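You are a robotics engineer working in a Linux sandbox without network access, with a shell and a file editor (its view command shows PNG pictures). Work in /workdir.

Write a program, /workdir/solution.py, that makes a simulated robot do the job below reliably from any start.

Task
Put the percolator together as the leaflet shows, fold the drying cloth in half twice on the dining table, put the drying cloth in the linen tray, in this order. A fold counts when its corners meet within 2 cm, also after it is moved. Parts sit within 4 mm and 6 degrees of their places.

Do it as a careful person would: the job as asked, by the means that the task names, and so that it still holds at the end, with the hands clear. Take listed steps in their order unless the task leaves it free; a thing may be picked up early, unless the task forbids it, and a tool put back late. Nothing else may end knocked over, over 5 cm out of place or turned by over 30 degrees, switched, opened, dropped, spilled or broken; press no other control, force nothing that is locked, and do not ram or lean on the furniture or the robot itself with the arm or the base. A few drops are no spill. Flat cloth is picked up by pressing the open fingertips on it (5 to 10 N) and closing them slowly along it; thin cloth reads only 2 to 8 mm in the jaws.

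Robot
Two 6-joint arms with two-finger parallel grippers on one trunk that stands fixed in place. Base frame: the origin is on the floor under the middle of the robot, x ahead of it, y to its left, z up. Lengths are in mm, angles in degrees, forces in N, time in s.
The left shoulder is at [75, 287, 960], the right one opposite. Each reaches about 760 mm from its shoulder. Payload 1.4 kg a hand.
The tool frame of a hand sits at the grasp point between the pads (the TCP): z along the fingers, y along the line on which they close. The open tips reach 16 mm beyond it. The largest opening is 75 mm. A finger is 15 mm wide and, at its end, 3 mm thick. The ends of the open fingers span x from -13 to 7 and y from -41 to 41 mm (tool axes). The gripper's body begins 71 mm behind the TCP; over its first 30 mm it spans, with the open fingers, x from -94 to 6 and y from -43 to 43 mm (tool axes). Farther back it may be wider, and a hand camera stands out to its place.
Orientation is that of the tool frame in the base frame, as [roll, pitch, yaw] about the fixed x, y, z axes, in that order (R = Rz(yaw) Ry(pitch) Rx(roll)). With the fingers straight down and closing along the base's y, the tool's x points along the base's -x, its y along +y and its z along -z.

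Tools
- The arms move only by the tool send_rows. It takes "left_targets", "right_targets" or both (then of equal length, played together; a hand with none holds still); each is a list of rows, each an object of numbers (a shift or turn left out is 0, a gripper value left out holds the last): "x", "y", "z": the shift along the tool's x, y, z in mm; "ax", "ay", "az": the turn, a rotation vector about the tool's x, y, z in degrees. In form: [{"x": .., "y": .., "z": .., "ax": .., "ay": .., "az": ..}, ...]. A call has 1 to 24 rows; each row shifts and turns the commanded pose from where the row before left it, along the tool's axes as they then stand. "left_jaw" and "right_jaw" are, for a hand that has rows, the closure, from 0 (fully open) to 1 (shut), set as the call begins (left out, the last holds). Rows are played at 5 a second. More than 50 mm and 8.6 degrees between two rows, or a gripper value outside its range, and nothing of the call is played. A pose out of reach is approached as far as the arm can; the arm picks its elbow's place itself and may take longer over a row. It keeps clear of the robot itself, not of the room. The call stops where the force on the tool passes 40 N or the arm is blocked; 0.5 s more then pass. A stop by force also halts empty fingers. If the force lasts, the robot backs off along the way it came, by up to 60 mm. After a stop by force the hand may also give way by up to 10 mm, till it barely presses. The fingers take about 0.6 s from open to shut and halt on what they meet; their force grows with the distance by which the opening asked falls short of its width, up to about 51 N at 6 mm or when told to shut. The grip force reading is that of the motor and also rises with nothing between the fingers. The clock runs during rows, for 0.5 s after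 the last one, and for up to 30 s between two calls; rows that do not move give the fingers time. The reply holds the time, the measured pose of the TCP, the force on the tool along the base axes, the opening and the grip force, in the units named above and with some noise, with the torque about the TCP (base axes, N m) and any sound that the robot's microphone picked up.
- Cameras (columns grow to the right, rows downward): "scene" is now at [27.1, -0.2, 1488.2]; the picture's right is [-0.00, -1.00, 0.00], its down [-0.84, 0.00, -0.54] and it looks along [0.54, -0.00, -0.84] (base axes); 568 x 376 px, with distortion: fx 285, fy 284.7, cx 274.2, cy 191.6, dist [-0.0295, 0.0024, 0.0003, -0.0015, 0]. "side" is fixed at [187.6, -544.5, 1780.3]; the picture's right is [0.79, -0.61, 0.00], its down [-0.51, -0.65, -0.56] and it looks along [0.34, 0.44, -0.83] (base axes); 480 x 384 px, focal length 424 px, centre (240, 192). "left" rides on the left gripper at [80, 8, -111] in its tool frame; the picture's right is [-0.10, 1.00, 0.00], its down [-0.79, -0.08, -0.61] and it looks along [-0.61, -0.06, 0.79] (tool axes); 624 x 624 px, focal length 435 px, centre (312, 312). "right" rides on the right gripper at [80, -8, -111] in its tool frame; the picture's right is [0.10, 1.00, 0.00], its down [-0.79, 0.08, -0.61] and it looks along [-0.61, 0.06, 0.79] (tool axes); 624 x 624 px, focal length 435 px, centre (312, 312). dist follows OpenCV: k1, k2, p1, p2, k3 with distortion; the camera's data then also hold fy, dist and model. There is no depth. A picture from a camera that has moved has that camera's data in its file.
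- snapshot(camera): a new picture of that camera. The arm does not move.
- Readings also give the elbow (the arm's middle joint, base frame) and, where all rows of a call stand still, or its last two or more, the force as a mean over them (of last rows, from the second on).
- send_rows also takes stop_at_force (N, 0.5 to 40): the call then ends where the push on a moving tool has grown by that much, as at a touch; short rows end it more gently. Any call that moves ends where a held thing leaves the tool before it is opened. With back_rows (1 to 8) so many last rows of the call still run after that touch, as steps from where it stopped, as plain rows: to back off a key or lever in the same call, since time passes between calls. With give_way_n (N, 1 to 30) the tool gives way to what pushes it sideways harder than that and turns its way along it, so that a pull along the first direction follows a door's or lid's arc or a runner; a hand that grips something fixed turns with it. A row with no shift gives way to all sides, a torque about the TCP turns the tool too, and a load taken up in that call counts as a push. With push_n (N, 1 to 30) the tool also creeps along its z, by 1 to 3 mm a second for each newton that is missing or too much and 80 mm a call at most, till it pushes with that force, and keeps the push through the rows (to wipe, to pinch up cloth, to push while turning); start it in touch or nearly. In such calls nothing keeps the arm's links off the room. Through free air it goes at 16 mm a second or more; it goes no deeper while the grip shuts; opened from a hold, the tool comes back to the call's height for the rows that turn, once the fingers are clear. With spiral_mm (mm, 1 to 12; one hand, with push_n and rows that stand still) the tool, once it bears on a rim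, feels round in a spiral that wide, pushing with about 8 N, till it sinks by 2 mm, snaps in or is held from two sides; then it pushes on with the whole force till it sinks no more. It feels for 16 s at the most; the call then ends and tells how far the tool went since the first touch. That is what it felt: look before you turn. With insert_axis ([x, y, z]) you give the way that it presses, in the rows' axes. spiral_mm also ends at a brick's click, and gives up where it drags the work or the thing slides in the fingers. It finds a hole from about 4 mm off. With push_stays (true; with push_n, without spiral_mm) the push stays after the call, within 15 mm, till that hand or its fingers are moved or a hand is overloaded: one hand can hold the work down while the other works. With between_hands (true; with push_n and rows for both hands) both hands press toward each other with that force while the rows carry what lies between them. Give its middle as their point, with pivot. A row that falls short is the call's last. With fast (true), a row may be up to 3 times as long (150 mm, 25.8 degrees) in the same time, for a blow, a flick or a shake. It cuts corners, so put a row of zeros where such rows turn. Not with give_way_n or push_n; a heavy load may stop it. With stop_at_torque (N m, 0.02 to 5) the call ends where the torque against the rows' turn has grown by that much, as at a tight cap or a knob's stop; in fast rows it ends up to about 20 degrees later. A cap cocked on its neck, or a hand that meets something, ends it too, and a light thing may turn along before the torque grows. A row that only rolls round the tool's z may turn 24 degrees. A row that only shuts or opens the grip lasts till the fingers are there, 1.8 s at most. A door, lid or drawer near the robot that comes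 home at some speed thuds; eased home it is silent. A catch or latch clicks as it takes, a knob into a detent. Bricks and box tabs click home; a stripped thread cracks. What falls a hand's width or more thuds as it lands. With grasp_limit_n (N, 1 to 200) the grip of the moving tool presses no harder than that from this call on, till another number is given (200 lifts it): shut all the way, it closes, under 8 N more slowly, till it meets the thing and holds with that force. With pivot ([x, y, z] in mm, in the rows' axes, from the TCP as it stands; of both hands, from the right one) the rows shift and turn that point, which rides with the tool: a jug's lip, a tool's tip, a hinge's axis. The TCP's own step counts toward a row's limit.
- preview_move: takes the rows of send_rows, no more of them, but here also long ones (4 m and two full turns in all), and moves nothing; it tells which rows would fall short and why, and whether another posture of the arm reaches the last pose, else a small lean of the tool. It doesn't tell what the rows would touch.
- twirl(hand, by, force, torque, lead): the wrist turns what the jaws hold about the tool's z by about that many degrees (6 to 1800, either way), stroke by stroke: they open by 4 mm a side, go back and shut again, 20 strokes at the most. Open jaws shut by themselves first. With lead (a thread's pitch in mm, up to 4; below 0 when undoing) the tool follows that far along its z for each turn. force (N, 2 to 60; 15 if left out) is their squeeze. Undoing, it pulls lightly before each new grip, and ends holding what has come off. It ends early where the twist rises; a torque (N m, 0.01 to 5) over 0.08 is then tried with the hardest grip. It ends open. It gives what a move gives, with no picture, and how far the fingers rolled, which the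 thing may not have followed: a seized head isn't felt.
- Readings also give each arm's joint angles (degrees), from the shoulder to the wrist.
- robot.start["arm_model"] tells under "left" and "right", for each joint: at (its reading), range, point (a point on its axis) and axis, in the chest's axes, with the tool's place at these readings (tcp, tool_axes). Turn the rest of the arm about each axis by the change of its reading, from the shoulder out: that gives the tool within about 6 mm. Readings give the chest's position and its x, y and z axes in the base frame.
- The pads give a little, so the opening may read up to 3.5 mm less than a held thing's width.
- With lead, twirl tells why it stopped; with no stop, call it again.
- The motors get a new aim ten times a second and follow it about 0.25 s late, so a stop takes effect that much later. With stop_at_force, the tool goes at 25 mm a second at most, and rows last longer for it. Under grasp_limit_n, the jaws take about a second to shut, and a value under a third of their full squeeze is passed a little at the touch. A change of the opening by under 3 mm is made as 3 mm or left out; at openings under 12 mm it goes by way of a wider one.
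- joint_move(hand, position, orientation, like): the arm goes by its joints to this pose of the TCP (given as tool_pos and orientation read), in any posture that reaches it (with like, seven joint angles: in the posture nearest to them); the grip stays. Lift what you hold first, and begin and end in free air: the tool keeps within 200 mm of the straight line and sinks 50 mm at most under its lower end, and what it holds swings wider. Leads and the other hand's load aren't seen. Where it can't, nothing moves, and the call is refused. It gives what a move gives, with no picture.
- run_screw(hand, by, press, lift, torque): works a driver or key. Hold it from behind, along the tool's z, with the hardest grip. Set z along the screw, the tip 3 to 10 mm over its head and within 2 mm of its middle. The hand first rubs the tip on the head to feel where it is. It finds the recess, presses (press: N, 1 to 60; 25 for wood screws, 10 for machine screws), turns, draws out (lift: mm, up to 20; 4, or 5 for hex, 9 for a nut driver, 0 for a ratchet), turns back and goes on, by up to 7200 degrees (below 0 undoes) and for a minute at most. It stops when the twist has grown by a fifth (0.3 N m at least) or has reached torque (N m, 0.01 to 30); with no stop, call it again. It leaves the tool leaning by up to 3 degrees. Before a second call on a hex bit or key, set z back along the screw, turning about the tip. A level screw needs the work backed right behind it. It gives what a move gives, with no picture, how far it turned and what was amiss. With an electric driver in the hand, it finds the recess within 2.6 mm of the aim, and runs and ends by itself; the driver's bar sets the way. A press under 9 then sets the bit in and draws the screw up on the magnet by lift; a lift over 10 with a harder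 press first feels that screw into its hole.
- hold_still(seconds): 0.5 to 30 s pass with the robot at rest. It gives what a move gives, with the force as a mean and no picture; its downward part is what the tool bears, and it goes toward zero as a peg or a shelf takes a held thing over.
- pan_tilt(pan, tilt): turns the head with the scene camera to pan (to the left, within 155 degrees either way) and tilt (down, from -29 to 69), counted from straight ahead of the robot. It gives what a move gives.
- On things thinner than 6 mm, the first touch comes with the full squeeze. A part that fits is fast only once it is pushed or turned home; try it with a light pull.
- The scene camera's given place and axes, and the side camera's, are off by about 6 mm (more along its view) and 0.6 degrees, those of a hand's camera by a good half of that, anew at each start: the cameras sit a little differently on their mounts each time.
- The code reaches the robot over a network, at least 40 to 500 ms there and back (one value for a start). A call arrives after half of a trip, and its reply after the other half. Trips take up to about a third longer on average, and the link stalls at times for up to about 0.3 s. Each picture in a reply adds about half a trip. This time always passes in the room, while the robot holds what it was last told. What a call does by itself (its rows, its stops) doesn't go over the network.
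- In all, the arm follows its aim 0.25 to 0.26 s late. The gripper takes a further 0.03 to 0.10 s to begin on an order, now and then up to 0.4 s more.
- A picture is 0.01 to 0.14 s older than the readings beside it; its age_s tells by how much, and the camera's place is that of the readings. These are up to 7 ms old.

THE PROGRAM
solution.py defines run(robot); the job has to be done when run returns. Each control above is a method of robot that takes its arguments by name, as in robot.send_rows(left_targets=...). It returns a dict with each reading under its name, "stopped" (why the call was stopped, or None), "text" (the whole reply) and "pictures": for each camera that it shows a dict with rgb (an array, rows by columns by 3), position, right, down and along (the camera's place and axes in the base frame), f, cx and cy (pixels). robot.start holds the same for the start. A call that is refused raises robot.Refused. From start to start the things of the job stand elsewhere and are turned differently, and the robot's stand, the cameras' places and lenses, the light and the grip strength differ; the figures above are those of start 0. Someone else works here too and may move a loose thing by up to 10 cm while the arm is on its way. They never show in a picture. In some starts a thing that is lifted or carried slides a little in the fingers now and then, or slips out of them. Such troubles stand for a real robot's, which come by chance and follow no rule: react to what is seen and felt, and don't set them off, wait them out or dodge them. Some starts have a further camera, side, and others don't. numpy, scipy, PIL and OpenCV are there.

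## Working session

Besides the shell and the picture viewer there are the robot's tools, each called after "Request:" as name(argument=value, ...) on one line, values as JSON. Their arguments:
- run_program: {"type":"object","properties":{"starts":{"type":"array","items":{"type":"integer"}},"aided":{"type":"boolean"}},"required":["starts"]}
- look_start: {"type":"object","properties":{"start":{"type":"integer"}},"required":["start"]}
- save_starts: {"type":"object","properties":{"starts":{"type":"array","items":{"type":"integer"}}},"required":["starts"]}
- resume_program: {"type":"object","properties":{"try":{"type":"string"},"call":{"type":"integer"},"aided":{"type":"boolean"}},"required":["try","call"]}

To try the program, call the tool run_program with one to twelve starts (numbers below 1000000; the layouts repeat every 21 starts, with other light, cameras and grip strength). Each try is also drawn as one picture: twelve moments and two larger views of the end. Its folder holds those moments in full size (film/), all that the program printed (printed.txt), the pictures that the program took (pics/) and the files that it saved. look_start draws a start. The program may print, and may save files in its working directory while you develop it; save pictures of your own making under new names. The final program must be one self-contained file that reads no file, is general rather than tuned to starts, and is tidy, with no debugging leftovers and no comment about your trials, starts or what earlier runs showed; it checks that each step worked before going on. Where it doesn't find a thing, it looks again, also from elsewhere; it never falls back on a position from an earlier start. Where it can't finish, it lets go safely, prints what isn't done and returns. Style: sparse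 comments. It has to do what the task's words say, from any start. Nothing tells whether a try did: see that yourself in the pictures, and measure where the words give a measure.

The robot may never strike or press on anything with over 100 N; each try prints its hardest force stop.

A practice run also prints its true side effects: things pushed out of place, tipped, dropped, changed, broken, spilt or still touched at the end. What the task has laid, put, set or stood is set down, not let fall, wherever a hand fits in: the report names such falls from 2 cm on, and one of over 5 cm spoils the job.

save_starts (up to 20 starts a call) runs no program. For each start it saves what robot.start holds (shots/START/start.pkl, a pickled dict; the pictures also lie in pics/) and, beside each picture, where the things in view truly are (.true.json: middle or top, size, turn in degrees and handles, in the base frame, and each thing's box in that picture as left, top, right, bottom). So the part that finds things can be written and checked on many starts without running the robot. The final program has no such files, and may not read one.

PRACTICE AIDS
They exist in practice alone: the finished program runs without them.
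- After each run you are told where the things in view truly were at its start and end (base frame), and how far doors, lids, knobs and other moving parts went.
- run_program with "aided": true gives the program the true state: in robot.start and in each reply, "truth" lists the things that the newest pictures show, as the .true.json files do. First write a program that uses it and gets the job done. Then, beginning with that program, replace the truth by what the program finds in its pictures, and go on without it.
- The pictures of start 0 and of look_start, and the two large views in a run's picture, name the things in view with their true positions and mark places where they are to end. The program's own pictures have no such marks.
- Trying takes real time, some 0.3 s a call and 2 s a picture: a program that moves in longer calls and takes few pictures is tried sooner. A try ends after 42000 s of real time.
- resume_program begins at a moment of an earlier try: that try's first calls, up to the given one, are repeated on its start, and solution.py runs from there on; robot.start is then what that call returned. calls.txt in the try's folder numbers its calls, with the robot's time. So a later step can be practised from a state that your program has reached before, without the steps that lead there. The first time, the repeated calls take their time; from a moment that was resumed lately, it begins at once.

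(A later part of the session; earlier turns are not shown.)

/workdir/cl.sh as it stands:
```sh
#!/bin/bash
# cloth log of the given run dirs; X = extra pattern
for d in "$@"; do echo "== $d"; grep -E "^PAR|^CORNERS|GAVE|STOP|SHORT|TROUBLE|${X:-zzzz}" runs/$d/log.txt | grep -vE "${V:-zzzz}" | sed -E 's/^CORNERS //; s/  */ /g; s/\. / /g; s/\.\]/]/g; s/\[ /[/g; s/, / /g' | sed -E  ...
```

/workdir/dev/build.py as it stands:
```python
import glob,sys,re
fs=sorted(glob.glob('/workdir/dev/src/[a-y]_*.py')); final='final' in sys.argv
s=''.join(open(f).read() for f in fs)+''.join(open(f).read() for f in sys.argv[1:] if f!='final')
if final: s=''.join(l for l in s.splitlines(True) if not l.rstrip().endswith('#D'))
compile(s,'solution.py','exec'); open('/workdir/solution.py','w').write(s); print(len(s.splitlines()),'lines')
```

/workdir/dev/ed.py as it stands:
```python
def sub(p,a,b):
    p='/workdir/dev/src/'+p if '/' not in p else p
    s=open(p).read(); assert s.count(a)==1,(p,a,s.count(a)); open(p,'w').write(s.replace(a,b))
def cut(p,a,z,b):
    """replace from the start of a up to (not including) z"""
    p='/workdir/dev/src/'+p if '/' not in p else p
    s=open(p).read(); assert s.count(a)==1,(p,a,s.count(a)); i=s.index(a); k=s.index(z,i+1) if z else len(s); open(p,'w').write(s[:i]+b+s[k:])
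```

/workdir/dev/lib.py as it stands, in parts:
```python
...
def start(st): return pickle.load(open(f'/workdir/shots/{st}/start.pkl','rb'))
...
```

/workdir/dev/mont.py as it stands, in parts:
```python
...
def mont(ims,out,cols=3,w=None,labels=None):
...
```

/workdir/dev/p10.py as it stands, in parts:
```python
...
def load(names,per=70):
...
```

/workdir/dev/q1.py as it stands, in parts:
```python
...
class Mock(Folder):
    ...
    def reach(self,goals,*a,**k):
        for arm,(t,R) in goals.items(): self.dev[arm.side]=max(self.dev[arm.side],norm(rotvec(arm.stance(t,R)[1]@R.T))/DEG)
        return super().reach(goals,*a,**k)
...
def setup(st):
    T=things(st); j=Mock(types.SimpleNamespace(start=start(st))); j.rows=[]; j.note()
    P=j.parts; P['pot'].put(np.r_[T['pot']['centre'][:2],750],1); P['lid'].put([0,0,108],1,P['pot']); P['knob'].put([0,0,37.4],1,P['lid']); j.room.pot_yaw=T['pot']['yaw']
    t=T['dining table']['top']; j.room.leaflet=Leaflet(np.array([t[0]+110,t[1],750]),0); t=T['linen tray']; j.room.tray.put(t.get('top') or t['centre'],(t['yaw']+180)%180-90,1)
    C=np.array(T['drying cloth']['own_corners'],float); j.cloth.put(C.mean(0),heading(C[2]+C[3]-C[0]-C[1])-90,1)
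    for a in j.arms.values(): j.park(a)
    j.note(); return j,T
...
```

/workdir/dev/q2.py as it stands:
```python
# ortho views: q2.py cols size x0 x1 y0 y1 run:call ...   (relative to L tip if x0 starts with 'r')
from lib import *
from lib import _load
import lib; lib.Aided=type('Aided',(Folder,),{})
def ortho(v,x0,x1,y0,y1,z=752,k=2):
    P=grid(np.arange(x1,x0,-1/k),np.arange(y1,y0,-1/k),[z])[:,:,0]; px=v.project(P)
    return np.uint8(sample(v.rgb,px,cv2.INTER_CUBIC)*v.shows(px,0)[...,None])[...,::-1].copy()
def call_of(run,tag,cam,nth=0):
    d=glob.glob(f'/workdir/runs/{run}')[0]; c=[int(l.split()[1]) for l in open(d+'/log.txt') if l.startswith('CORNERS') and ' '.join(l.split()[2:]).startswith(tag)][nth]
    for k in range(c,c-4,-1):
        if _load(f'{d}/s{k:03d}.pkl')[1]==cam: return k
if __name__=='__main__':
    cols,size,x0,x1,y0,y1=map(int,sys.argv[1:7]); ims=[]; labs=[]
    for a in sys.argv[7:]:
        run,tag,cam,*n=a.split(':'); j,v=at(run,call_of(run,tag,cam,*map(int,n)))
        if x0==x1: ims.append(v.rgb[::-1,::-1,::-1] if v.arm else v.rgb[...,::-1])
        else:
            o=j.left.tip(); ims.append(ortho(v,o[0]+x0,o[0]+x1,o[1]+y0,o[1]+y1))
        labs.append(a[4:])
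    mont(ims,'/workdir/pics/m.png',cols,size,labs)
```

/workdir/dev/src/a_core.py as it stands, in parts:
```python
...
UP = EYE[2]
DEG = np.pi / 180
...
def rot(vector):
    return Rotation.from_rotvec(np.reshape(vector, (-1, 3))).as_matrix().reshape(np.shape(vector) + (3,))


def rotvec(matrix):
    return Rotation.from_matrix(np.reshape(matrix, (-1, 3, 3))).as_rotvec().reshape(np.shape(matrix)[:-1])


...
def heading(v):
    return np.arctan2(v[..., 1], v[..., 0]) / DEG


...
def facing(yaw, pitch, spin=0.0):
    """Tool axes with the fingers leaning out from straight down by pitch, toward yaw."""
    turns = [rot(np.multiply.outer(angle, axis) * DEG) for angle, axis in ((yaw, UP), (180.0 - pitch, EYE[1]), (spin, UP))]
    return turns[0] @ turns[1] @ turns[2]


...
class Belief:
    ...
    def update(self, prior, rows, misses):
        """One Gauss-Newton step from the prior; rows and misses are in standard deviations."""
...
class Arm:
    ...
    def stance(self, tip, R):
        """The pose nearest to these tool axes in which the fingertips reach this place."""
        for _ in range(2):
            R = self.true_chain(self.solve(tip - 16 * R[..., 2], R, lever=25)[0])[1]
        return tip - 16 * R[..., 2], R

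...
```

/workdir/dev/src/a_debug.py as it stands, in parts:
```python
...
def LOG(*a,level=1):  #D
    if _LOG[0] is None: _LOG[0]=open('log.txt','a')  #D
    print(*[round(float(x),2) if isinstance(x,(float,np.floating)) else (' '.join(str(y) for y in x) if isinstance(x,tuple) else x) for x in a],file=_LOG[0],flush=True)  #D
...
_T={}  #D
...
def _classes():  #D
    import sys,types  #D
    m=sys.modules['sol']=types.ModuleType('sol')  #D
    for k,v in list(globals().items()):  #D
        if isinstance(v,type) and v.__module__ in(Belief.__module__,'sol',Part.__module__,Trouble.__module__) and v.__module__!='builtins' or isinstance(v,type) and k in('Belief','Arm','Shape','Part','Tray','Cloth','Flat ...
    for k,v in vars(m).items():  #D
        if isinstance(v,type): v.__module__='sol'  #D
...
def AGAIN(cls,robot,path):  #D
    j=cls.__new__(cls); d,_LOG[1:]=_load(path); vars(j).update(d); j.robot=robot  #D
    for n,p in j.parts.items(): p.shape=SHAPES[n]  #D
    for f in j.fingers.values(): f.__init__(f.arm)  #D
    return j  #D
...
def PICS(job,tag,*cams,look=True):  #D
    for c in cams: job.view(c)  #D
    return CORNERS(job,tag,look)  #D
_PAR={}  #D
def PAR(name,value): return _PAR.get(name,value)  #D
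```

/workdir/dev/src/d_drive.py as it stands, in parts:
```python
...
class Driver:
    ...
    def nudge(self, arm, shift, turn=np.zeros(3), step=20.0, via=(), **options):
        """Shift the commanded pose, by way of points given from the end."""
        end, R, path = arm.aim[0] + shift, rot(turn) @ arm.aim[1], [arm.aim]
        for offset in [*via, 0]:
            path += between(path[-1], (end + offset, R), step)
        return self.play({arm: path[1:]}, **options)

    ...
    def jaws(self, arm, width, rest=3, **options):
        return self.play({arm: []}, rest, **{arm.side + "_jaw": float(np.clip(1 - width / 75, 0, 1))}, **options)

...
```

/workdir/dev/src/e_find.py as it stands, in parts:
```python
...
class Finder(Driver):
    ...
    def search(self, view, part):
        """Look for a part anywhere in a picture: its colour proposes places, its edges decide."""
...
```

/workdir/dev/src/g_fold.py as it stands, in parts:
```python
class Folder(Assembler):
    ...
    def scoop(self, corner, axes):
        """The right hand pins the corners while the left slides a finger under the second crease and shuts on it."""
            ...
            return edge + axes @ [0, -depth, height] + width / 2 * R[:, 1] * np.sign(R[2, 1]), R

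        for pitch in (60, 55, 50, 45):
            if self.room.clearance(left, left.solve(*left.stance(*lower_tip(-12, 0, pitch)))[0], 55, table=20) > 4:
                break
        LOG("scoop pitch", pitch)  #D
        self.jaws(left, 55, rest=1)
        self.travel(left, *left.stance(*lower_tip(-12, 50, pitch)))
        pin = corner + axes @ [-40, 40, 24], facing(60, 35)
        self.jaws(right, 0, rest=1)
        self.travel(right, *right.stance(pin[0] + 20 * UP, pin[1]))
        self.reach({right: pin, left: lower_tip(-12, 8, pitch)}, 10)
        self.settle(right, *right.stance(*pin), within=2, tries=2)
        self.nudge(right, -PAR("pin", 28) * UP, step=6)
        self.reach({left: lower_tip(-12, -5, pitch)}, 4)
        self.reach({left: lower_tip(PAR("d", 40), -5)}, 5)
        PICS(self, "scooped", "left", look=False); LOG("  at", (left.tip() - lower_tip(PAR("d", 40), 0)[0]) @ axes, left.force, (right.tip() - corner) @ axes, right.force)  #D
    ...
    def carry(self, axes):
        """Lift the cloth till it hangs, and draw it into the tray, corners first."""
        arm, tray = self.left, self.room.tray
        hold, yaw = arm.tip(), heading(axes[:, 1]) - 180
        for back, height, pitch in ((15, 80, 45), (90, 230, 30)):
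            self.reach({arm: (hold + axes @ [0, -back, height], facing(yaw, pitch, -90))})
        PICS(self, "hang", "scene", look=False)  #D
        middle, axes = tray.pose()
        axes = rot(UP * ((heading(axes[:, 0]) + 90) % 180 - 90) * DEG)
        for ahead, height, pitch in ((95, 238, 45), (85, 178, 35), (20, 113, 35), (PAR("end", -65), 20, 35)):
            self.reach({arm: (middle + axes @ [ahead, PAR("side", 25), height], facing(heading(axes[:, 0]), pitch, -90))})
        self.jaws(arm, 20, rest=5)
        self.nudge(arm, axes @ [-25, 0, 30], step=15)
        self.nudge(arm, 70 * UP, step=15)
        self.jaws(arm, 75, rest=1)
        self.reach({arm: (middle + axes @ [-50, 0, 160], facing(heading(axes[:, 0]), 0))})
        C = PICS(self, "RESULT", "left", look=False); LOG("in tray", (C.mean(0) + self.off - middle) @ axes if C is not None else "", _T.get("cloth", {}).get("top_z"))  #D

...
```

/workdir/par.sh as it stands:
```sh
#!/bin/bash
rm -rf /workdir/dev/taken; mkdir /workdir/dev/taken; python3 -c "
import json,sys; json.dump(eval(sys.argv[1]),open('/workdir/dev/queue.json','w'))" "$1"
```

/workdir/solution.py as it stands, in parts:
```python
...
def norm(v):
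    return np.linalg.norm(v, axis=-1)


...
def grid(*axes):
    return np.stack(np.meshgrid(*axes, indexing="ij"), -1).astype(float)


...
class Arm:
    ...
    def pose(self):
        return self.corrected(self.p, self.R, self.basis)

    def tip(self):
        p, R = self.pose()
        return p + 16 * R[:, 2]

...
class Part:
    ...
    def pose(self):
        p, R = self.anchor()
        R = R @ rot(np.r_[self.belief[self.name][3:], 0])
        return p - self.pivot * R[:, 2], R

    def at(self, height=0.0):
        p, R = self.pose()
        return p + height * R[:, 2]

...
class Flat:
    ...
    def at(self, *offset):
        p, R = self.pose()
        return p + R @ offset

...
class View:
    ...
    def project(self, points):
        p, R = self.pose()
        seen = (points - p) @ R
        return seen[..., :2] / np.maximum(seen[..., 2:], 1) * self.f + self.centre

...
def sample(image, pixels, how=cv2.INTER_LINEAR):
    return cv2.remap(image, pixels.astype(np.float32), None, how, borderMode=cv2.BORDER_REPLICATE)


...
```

```bash
cd /workdir/dev; ls -l --time-style=full-iso ../runs/095_start*/film.png ../solution.py | cut -c30-110; A=""; for t in folded:left gripped:left hang:scene RESULT:left; do for s in 11 32 34 16 37; do A="$A|095_start$s:$t"; done; done; cat > q5.py <<'E'
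# q5.py cols size run:tag:cam ... ; scene pictures are cropped round the left tip
from q2 import *
cols,size=map(int,sys.argv[1:3]); ims=[]; labs=[]
for a in sys.argv[3:]:
    run,tag,cam,*n=a.split(':'); j,v=at(run,call_of(run,tag,cam,*map(int,n)))
    if v.arm: im=v.rgb[::-1,::-1,::-1]
    else:
        P=(np.mean(j.T['cloth']['own_corners'],0)+j.left.tip())/2; c=v.project(P); h=170*v.f/norm(P-v.pose()[0])
        im=sample(v.rgb,c+grid(np.linspace(-h,h,size),np.linspace(-h,h,size))[...,::-1],cv2.INTER_CUBIC)[...,::-1].copy()
    ims.append(im); labs.append(a[4:])
mont(ims,'/workdir/pics/m.png',cols,size,labs)
E
IFS='|'; python3 q5.py 5 320 ${A#|}
```

```text
982 1970-01-01 00:00:00.000000000 +0000 ../runs/095_start11/film.png
839 1970-01-01 00:00:00.000000000 +0000 ../runs/095_start13/film.png
969 1970-01-01 00:00:00.000000000 +0000 ../runs/095_start16/film.png
948 1970-01-01 00:00:00.000000000 +0000 ../runs/095_start32/film.png
613 1970-01-01 00:00:00.000000000 +0000 ../runs/095_start34/film.png
167 1970-01-01 00:00:00.000000000 +0000 ../runs/095_start37/film.png
305 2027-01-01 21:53:20.306076702 +0000 ../solution.py
```

View /workdir/pics/m.png

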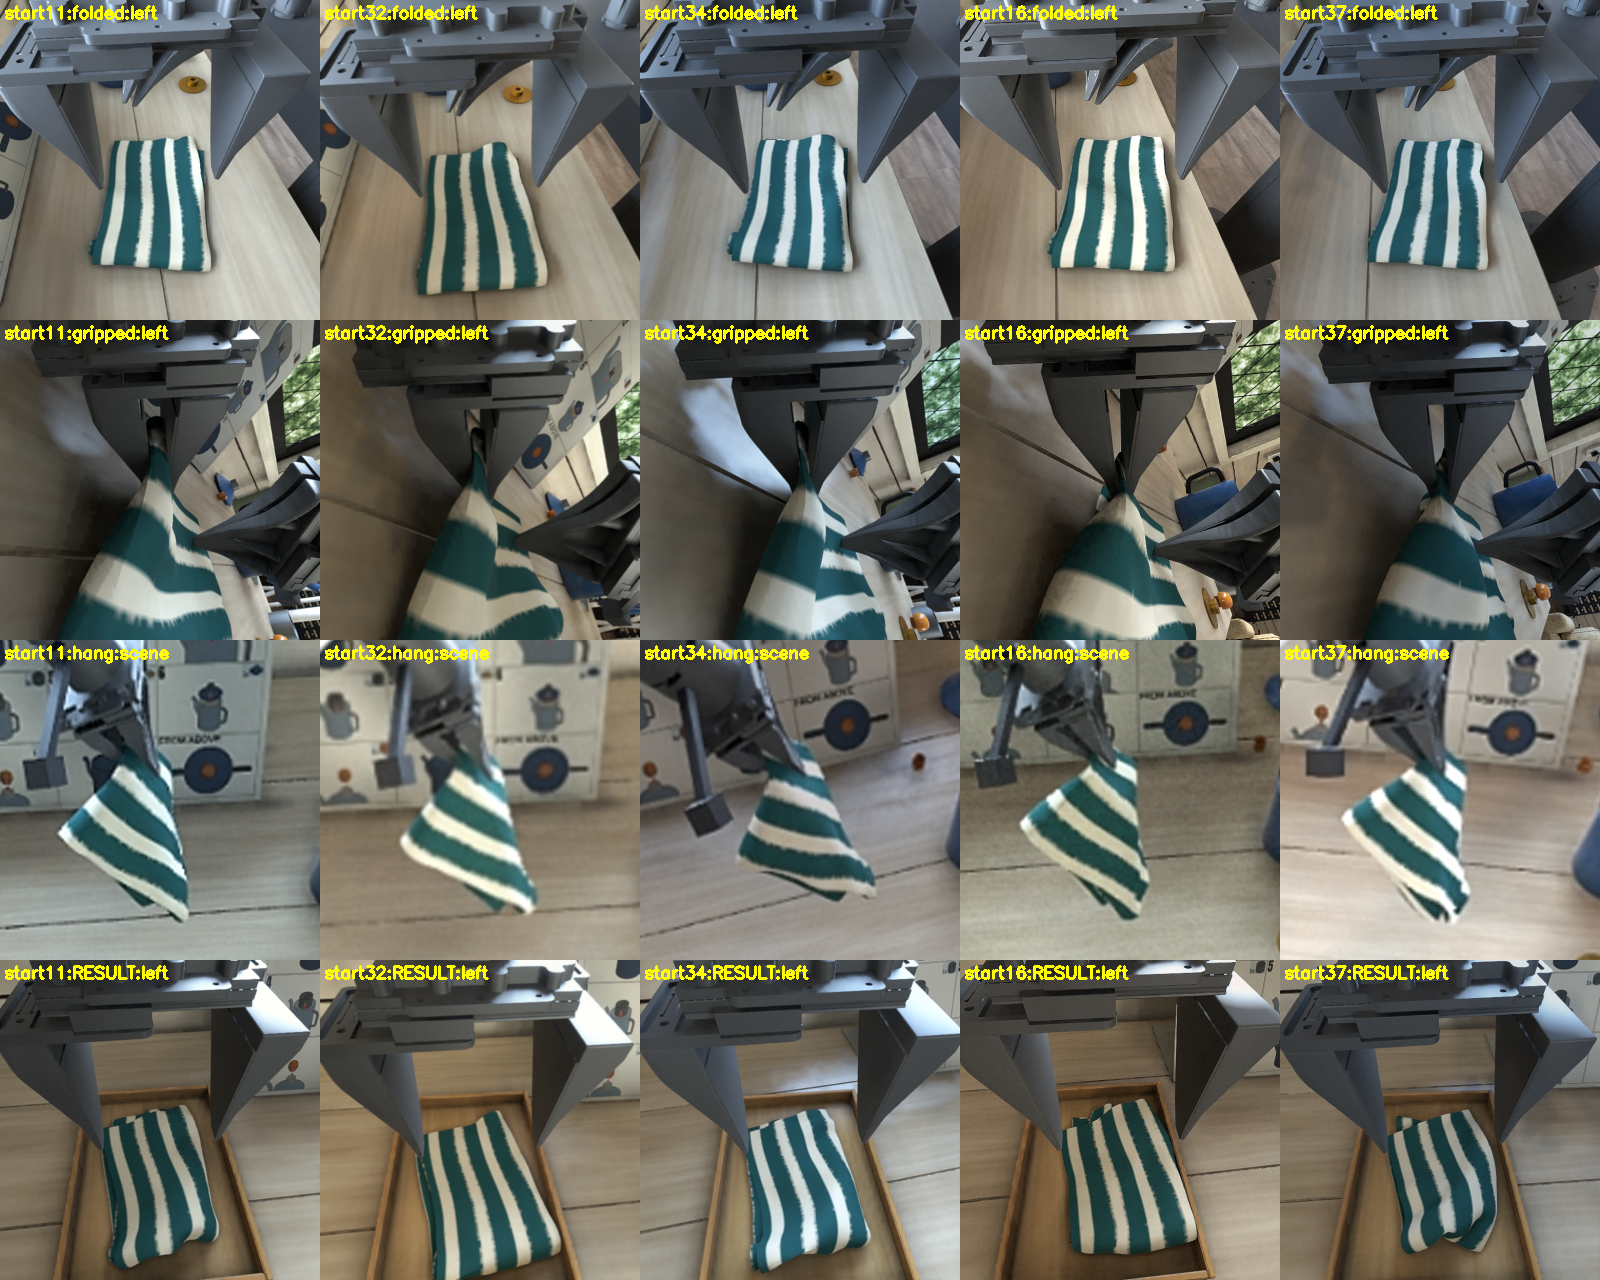

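```bash
cd /workdir/dev
python3 - <<'E'
from ed import *
f='g_fold.py'
sub(f,'pin = corner + axes @ [-40, 40, 24]','pin = corner + axes @ [-PAR("pb", 40), PAR("pa", 40), 24]')
sub(f,'((15, 80, 45), (90, 230, 30))','PAR("lift", ((15, 80, 45), (90, 230, 30)))')
sub(f,'((95, 238, 45), (85, 178, 35), (20, 113, 35), (PAR("end", -65), 20, 35)):','PAR("lay", ((95, 238, 45), (85, 178, 35), (20, 113, 35), (PAR("end", -65), 20, 35))):')
sub(f,'''facing(heading(axes[:, 0]), pitch, -90))})
''','''facing(heading(axes[:, 0]), pitch, -90))})
            if PAR("pics", 0): PICS(self, ("lay", ahead, height), "scene", look=False)  #D
''')
E
cat > x36.py <<'E'


def nextpar(key):
    import json,os
    Q=json.load(open('/workdir/dev/queue.json')); q=Q.get(str(key),Q.get('*',[{}]))
    for k in range(999):
        try: os.close(os.open(f'/workdir/dev/taken/{key}_{k}',os.O_CREAT|os.O_EXCL)); break
        except FileExistsError: pass
    _PAR.update(Q.get('all',{})); _PAR.update(q[k%len(q)]); LOG('PAR',key,str(_PAR))
def checkpoint(robot,cls):
    import glob,re
    for f in sorted(glob.glob('/workdir/runs/*/k*.pkl'))[::-1]:
        if int(f.split('/')[3][:3])<95: break
        try: j=AGAIN(cls,robot,f)
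        except Exception: continue
        if max(norm(a.p-robot.start[a.side+'_tool_pos']) for a in j.arms.values())<0.6:
            LOG('FROM',f); nextpar(re.search(r'start(\d+)',f)[1]); return j,f.split('_')[-1][:-4]
    raise Exception('no checkpoint')
def run(robot):
    j,name=checkpoint(robot,Folder)
    try: j.carry(j.scoop(*j.flap))
    except Trouble as e: print('GAVE UP',e); LOG('GAVE UP',e)
E
cd ..; ls runs/095*/k*folded*; ./par.sh "{'all':dict(b=78,pb=65,side=-8,d=45,pics=1,lay=((95,225,45),(85,175,40),(20,110,40),(-55,17,48)))}"; python3 dev/build.py dev/x36.py
```

```text
runs/095_start11/k86_folded.pkl
runs/095_start13/k117_folded.pkl
runs/095_start16/k120_folded.pkl
runs/095_start32/k82_folded.pkl
runs/095_start34/k86_folded.pkl
runs/095_start37/k86_folded.pkl
1805 lines
```

Request:
resume_program(try="095_start16", call=120, aided=true)

```text
start 16: the program ran to its end; ended at 256 s after 36 calls; force stops 0; side effects: none; picture: runs/096_start16/film.png
truly, at the start (base frame, mm): coffee pot middle [496.0, -295.0, 807.0], turned 9.0 degrees; pump stem middle [468.0, -444.0, 815.0], turned -78.0 degrees; copper spring middle [665.0, -277.0, 760.0], turned 85.0 degrees; coffee filter cup middle [365.0, -463.0, 770.0], turned -82.0 degrees; spreader plate middle [346.0, -265.0, 757.0], turned -80.0 degrees; coffee pot lid middle [767.0, -355.0, 773.0], turned -67.0 degrees; amber knob middle [342.0, -349.0, 765.0], turned 96.0 degrees; drying cloth middle [505.0, -23.0, 751.0], its own corners [[378.0, -241.0, 751.0], [657.0, -215.0, 751.0], [626.0, 186.0, 751.0], [346.0, 160.0, 751.0]], 100% lying open; dining table top [571.0, -20.0, 750.0], turned -90.0 degrees; linen tray top [510.0, 322.0, 757.0], turned -92.0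 degrees; linen tray middle [510.0, 322.0, 765.0], turned -92.0 degrees
truly, at the end (base frame, mm): coffee pot middle [496.0, -295.0, 807.0], turned 9.0 degrees; pump stem middle [468.0, -444.0, 815.0], turned -78.0 degrees; copper spring middle [665.0, -277.0, 760.0], turned 85.0 degrees; coffee filter cup middle [365.0, -463.0, 770.0], turned -82.0 degrees; spreader plate middle [346.0, -265.0, 757.0], turned -80.0 degrees; coffee pot lid middle [767.0, -355.0, 773.0], turned -67.0 degrees; amber knob middle [342.0, -349.0, 765.0], turned 96.0 degrees; drying cloth middle [511.0, 297.0, 765.0], its own corners [[574.0, 376.0, 758.0], [594.0, 372.0, 758.0], [608.0, 340.0, 759.0], [576.0, 371.0, 760.0]], 26% lying open; dining table top [571.0, -20.0, 750.0], turned -90.0 degrees; linen tray top [510.0, 322.0, 757.0], turned -92.0 degrees; linen tray middle [510.0, 322.0, 765.0], turned -92.0 degrees
```

Request:
resume_program(try="095_start32", call=82, aided=true)

```text
start 32: the program ran to its end; ended at 214 s after 35 calls; force stops 0; side effects: none; picture: runs/097_start32/film.png
truly, at the start (base frame, mm): coffee pot middle [409.0, -320.0, 807.0], turned 5.0 degrees; pump stem middle [387.0, -435.0, 815.0], turned -87.0 degrees; copper spring middle [530.0, -322.0, 760.0], turned -108.0 degrees; coffee filter cup middle [260.0, -467.0, 770.0], turned -25.0 degrees; spreader plate middle [255.0, -256.0, 757.0], turned -78.0 degrees; coffee pot lid middle [578.0, -406.0, 773.0], turned -170.0 degrees; amber knob middle [251.0, -361.0, 765.0], turned -64.0 degrees; drying cloth middle [401.0, -11.0, 751.0], its own corners [[270.0, -227.0, 751.0], [551.0, -206.0, 751.0], [525.0, 196.0, 751.0], [245.0, 174.0, 751.0]], 100%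 lying open; dining table top [471.0, -20.0, 750.0], turned -90.0 degrees; linen tray top [441.0, 362.0, 757.0], turned -91.0 degrees; linen tray middle [441.0, 362.0, 765.0], turned -91.0 degrees
truly, at the end (base frame, mm): coffee pot middle [409.0, -320.0, 807.0], turned 6.0 degrees; pump stem middle [387.0, -435.0, 815.0], turned -87.0 degrees; copper spring middle [530.0, -322.0, 760.0], turned -108.0 degrees; coffee filter cup middle [260.0, -467.0, 770.0], turned -25.0 degrees; spreader plate middle [255.0, -256.0, 757.0], turned -78.0 degrees; coffee pot lid middle [578.0, -406.0, 773.0], turned -170.0 degrees; amber knob middle [251.0, -361.0, 765.0], turned -64.0 degrees; drying cloth middle [460.0, 344.0, 767.0], its own corners [[513.0, 430.0, 758.0], [524.0, 401.0, 758.0], [566.0, 360.0, 758.0], [529.0, 435.0, 758.0]], 27% lying open; dining table top [471.0, -20.0, 750.0], turned -90.0 degrees; linen tray top [441.0, 362.0, 757.0], turned -91.0 degrees; linen tray middle [441.0, 362.0, 765.0], turned -91.0 degrees
```

```bash
cd /workdir; X="^length|  at |^in tray" S='s/ R \[.*//; s/L \[[^]]*\]//' ./cl.sh $(ls runs | tail -2)
```

```text
== 096_start16
PAR 16 {'b': 78 'pb': 65 'side': -8 'd': 45 'pics': 1 'lay': [[95 225 45] [85 175 40] [20 110 40] [-55 17 48]]}
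121 folded spread 14 O [453 -107 3] rel [[-3 -7 -2] [-1 7 1] [-1 1 3]] 43 [0 -6 2]  75.0
length 185.5 77.34
131 scooped spread 14 O [461 -100 3] rel [[-3 -7 -2] [-1 7 1] [0 1 3]] 43 [1 -6 2]  55.0
 at [7.25 5.38 0.28] [1 0.1 0.5] [-57.83 47.77 8.63] [-1.7 -0.2 5.6]
137 gripped spread 14 O [461 -100 3] rel [[-3 -7 -2] [-1 7 1] [0 1 3]] 43 [1 -6 2]  4.0
142 hang spread 57 O [479 -35 92] rel [[3 4 -17] [-35 -20 -1] [-8 -25 31]] 43 [27 -5 32]  4.0
144 lay 95 225 spread 57 O [580 356 53] rel [[-6 5 -17] [26 -30 2] [20 -3 33]] 43 [-6 27 31]  4.0
146 lay 85 175 spread 49 O [577 358 8] rel [[-10 2 0] [29 -28 0] [20 -2 30]] 43 [-9 26 30]  4.0
148 lay 20 110 spread 50 O [590 365 8] rel [[-20 0 0] [19 -31 0] [20 -11 0]] 43 [1 20 0]  4.0
150 lay -55 17 spread 50 O [597 365 8] rel [[-20 4 0] [14 -32 1] [-18 -1 2]] 43 [-32 31 1]  4.0
156 RESULT spread 50 O [597 365 8] rel [[-20 4 0] [14 -32 1] [-18 -1 2]] 43 [-32 31 1]  75.0
in tray [84.66 58.86 8.75] 789.0
== 097_start32
PAR 32 {'b': 78 'pb': 65 'side': -8 'd': 45 'pics': 1 'lay': [[95 225 45] [85 175 40] [20 110 40] [-55 17 48]]}
83 folded spread 11 O [435 -109 3] rel [[-3 -9 -2] [-5 1 1] [-2 -7 3]] 43 [3 -8 2]  74.5
length 186.24 85.4
92 scooped spread 11 O [442 -103 3] rel [[-3 -9 -2] [-5 1 1] [-2 -7 3]] 43 [3 -8 2]  54.5
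 at [4.4 1.5 1.57] [0.2 1.7 1.2] [-58.18 46.14 7.11] [-1.2 -1.2 5.2]
98 gripped spread 11 O [442 -103 3] rel [[-3 -9 -2] [-5 1 1] [-2 -7 3]] 43 [3 -8 2]  12.0
103 hang spread 95 O [446 -47 87] rel [[4 12 -13] [-49 -13 -38] [18 -3 29]] 43 [67 10 67]  10.0
105 lay 95 225 spread 104 O [517 396 51] rel [[-24 16 -10] [52 -34 -29] [6 36 32]] 43 [-46 70 61]  9.5
107 lay 85 175 spread 86 O [525 400 8] rel [[-14 31 0] [41 -35 2] [6 29 28]] 43 [-35 64 26]  9.5
109 lay 20 110 spread 81 O [530 399 8] rel [[-17 29 0] [34 -34 0] [18 28 6]] 43 [-16 62 6]  9.5
111 lay -55 17 spread 88 O [526 400 8] rel [[-11 29 0] [42 -41 0] [5 34 0]] 43 [-37 75 0]  9.5
117 RESULT spread 88 O [526 400 8] rel [[-11 29 0] [42 -41 0] [5 34 0]] 43 [-37 75 0]  75.0
in tray [93.92 45.67 8 ] 798.0
```

```bash
cd /workdir/dev; python3 q5.py 4 400 096_start16:scooped:left 096_start16:gripped:left 096_start16:hang:scene 096_start16:RESULT:left 097_start32:scooped:left 097_start32:gripped:left 097_start32:hang:scene 097_start32:RESULT:left; ls ../runs/097_start32 ../runs/097_start32/film | tr '\n' ' '
```

```text
../runs/097_start32: calls.txt film film.png log.txt pics printed.txt s083.pkl s092.pkl s098.pkl s103.pkl s105.pkl s107.pkl s109.pkl s111.pkl s117.pkl solution.py v083.jpg  ../runs/097_start32/film: 00_0s.png 01_22s.png 02_44s.png 03_61s.png 04_79s.png 05_96s.png 06_118s.png 07_141s.png 08_167s.png 09_190s.png 10_200s.png 11_214s.png 
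```

View /workdir/pics/m.png

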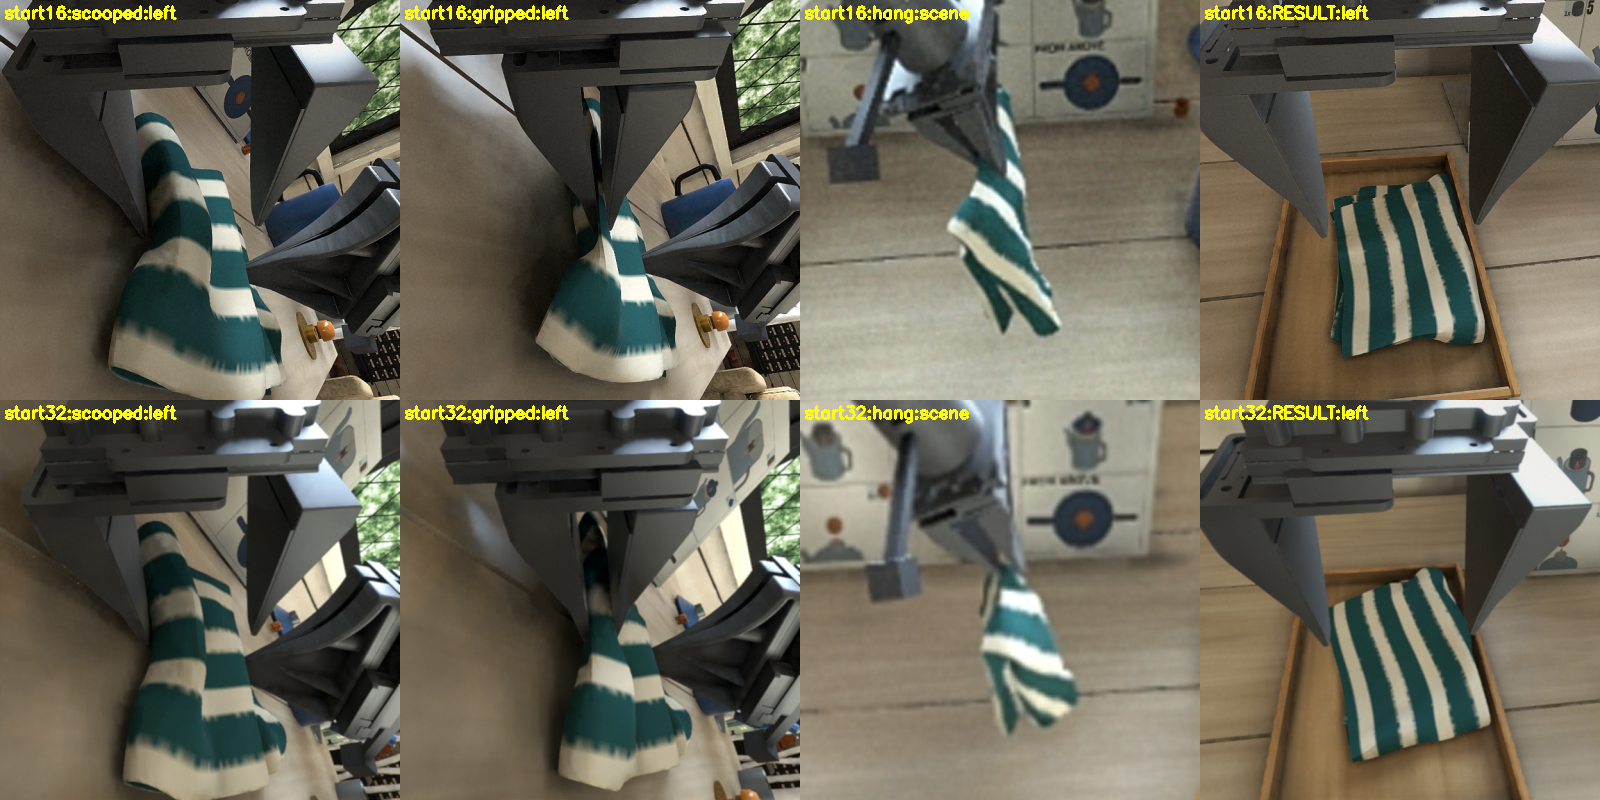

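```bash
cd /workdir/dev
cat > x37.py <<'E'
class Drag(Folder):
    def carry(self, axes):
        arm, tray = self.left, self.room.tray
        hold, yaw = arm.tip(), heading(axes[:, 1]) - 180
        middle, T = tray.pose(); tyaw=(heading(T[:, 0]) + 90) % 180 - 90; T = rot(UP * tyaw * DEG)
        u0,v0,_=(hold-middle)@T; LOG('start',u0,v0,tyaw)
        for u,v,z,h,p in PAR('path',()):
            u=u0 if u is None else u; v=v0 if v is None else v
            self.reach({arm:(middle+T@[u,v,z],facing(yaw if h is None else tyaw+h,p,-90))})
            C=PICS(self,('at',round(u),round(v),z),'scene',look=False)
            if C is not None: LOG('   tail',(C.mean(0)+self.off-middle)@T,'tip',(arm.tip()-middle)@T)
        self.jaws(arm, 16, rest=5)
        self.nudge(arm, -45*arm.pose()[1][:,2]+10*UP, step=15)
        self.nudge(arm, 60 * UP, step=15)
        self.jaws(arm, 75, rest=1)
        self.reach({arm: (middle + T @ [-50, 0, 160], facing(tyaw, 0))})
        C = PICS(self, "RESULT", "left", look=False); LOG("in tray", (C.mean(0) + self.off - middle) @ T, _T.get("cloth", {}).get("top_z"))
def run(robot):
    j,name=checkpoint(robot,Drag)
    try: j.carry(j.scoop(*j.flap))
    except Trouble as e: print('GAVE UP',e); LOG('GAVE UP',e)
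E
sed -i "s/'Folder','Aided')/'Folder','Aided','Drag')/" src/a_debug.py
cat > q6.py <<'E'
from q1 import *
for st in (0,4,6,9,10,12,13,16,20):
    j,T=setup(st); L=j.left; m,A=j.room.tray.pose(); ty=(heading(A[:,0])+90)%180-90; A=rot(UP*ty*DEG); out=[]
    for u,v,z,h,p in ((-20,-90,100,-90,45),(-20,0,60,-90,45),(-20,70,45,-90,45),(-20,70,15,-90,20),(20,-40,80,-70,45),(-60,50,25,0,45)):
        R=facing(ty+h,p,-90); S=L.stance(m+A@[u,v,z],R)[1]; out.append(f'{norm(rotvec(S@R.T))/DEG:.0f}(h{heading(S[:,2])-ty:.0f} p{np.arccos(-S[2,2])/DEG:.0f})')
    print(st,m[:2].round(),round(ty),*out)
E
python3 q6.py; cd ..; grep -h gripped runs/095*/log.txt | sed 's/.* L //'; ./par.sh "{'all':dict(b=35,pb=40,d=42),'*':[dict(path=[(None,None,70,None,55),(None,-110,100,None,50),(30,-50,85,-75,45),(20,0,55,-60,45),(-15,35,45,-35,45),(-60,50,25,-5,45)])]}"; python3 dev/build.py dev/x36.py dev/x37.py
```

```text
0 [539. 421.] -8 11(h-75 p42) 20(h-62 p38) 30(h-45 p36) 14(h-45 p17) 8(h-58 p44) 0(h-0 p45)
4 [436. 393.] -15 0(h-90 p45) 8(h-82 p40) 16(h-71 p34) 0(h-90 p20) 0(h-70 p45) 0(h-0 p45)
6 [556. 380.] -6 9(h-77 p43) 17(h-66 p41) 26(h-52 p39) 13(h-51 p18) 6(h-61 p45) 0(h-0 p45)
9 [528. 390.] 11 0(h-90 p45) 2(h-87 p45) 8(h-79 p43) 0(h-89 p20) 0(h-70 p45) 0(h-0 p45)
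10 [520. 511.] -3 20(h-63 p39) 26(h-52 p37) 36(h-34 p36) 20(h-27 p17) 14(h-50 p44) 0(h-0 p45)
12 [474. 523.] -6 13(h-72 p38) 28(h-50 p33) 34(h-39 p31) 14(h-45 p14) 10(h-56 p42) 0(h-0 p45)
13 [467. 276.] -6 0(h-90 p45) 0(h-90 p45) 1(h-89 p44) 0(h-90 p20) 0(h-70 p45) 0(h-0 p45)
16 [510. 322.] -2 0(h-90 p45) 1(h-88 p44) 8(h-79 p42) 0(h-90 p20) 0(h-70 p45) 0(h-0 p45)
20 [539. 365.] 24 0(h-90 p45) 0(h-90 p45) 0(h-90 p45) 0(h-90 p20) 0(h-70 p45) 0(h0 p45)
[421.  31.  24.] 6.9 R [407. -66.   7.] 0.0
[433. -24.  23.] 4.4 R [ 425. -136.    9.] 0.3
[455.  44.  24.] 4.2 R [435. -52.   8.] 0.0
[409.  38.  21.] 4.5 R [411. -56.  10.] 0.0
[430. -29.  21.] 4.2 R [ 419. -128.    9.] 0.0
[448.  41.  24.] 6.0 R [425. -52.   8.] 0.0
1826 lines
```

Request:
resume_program(try="095_start32", call=82, aided=true)

```text
start 32: the program ran to its end; ended at 211 s after 37 calls; force stops 0; side effects: none; picture: runs/098_start32/film.png
truly, at the start (base frame, mm): coffee pot middle [409.0, -320.0, 807.0], turned 5.0 degrees; pump stem middle [387.0, -435.0, 815.0], turned -87.0 degrees; copper spring middle [530.0, -322.0, 760.0], turned -108.0 degrees; coffee filter cup middle [260.0, -467.0, 770.0], turned -25.0 degrees; spreader plate middle [255.0, -256.0, 757.0], turned -78.0 degrees; coffee pot lid middle [578.0, -406.0, 773.0], turned -170.0 degrees; amber knob middle [251.0, -361.0, 765.0], turned -64.0 degrees; drying cloth middle [401.0, -11.0, 751.0], its own corners [[270.0, -227.0, 751.0], [551.0, -206.0, 751.0], [525.0, 196.0, 751.0], [245.0, 174.0, 751.0]], 100% lying open; dining table top [471.0, -20.0, 750.0], turned -90.0 degrees; linen tray top [441.0, 362.0, 757.0], turned -91.0 degrees; linen tray middle [441.0, 362.0, 765.0], turned -91.0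 degrees
truly, at the end (base frame, mm): coffee pot middle [409.0, -320.0, 807.0], turned 6.0 degrees; pump stem middle [387.0, -435.0, 815.0], turned -87.0 degrees; copper spring middle [530.0, -322.0, 760.0], turned -108.0 degrees; coffee filter cup middle [260.0, -467.0, 770.0], turned -25.0 degrees; spreader plate middle [255.0, -256.0, 757.0], turned -78.0 degrees; coffee pot lid middle [578.0, -406.0, 773.0], turned -170.0 degrees; amber knob middle [251.0, -361.0, 765.0], turned -64.0 degrees; drying cloth middle [416.0, 365.0, 762.0], its own corners [[524.0, 417.0, 758.0], [510.0, 423.0, 760.0], [508.0, 423.0, 761.0], [512.0, 425.0, 763.0]], 26% lying open; dining table top [471.0, -20.0, 750.0], turned -90.0 degrees; linen tray top [441.0, 362.0, 757.0], turned -91.0 degrees; linen tray middle [441.0, 362.0, 765.0], turned -91.0 degrees
```

```bash
cd /workdir; R=$(ls runs | tail -1); X="^length|  at |^in tray|tail|^start" S='s/ R \[.*//; s/L \[[^]]*\]//' ./cl.sh $R; cd dev; python3 q5.py 4 380 $R:at:scene:{0,1,2,3,4,5} $R:gripped:left $R:RESULT:left
```

```text
== 098_start32
PAR 32 {'b': 35 'pb': 40 'd': 42 'path': [[None None 70 None 55] [None -110 100 None 50] [30 -50 85 -75 45] [20 0 55 -60 45] [-15 35 45 -35 45] [-60 5
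83 folded spread 11 O [435 -109 3] rel [[-3 -9 -2] [-5 1 1] [-2 -7 3]] 43 [3 -8 2]  74.5
length 186.09 86.31
93 scooped spread 12 O [446 -100 3] rel [[-3 -10 -2] [-5 1 1] [-2 -7 2]] 43 [3 -8 1]  54.5
 at [4.95 0.52 1.76] [0.8 1.2 1.3] [-31.03 47.02 7.14] [-2 -1.1 4.7]
99 gripped spread 12 O [447 -99 3] rel [[-3 -10 -2] [-5 1 2] [1 -3 3]] 43 [6 -4 1]  4.8
start -25.97 -324.89 -0.68
103 at -26 -325 70 spread 16 O [453 -76 3] rel [[-2 -13 -2] [-3 3 1] [1 1 3]] 43 [4 -2 2]  4.8
 tail [17.25 -438.84 3.5 ] tip [-28.92 -326.67 65.71]
105 at -26 -110 100 spread 16 O [470 180 2] rel [[1 -14 -1] [-3 1 2] [-1 0 4]] 43 [2 -1 2]  4.8
 tail [31.46 -183.65 3.25] tip [-28.04 -112.34 99.4 ]
107 at 30 -50 85 spread 17 O [536 218 2] rel [[0 -14 -1] [-3 2 4] [0 0 5]] 43 [3 -2 1]  4.8
 tail [96.99 -144.61 4 ] tip [28.5 -50.62 86.2 ]
109 at 20 0 55 spread 18 O [550 264 33] rel [[3 -15 -2] [-2 2 1] [1 1 3]] 43 [3 -1 2]  4.8
 tail [111.7 -98.43 33.5 ] tip [17.59 -1.28 52.28]
111 at -15 35 45 spread 17 O [545 340 10] rel [[8 -12 -2] [-3 1 1] [1 1 3]] 43 [4 0 2]  4.5
 tail [106.78 -21.99 10.5 ] tip [-15.17 32.6 42.46]
113 at -60 50 25 spread 17 O [513 422 10] rel [[13 -5 -2] [-3 0 1] [1 2 3]] 43 [4 2 2]  4.5
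 tail [75.04 61.39 10.5 ] tip [-56.25 47.87 27.03]
119 RESULT spread 17 O [512 422 10] rel [[14 -6 -2] [-2 0 1] [2 2 3]] 43 [4 2 2]  75.0
in tray [74.79 61.14 10.5 ] 780.0
```

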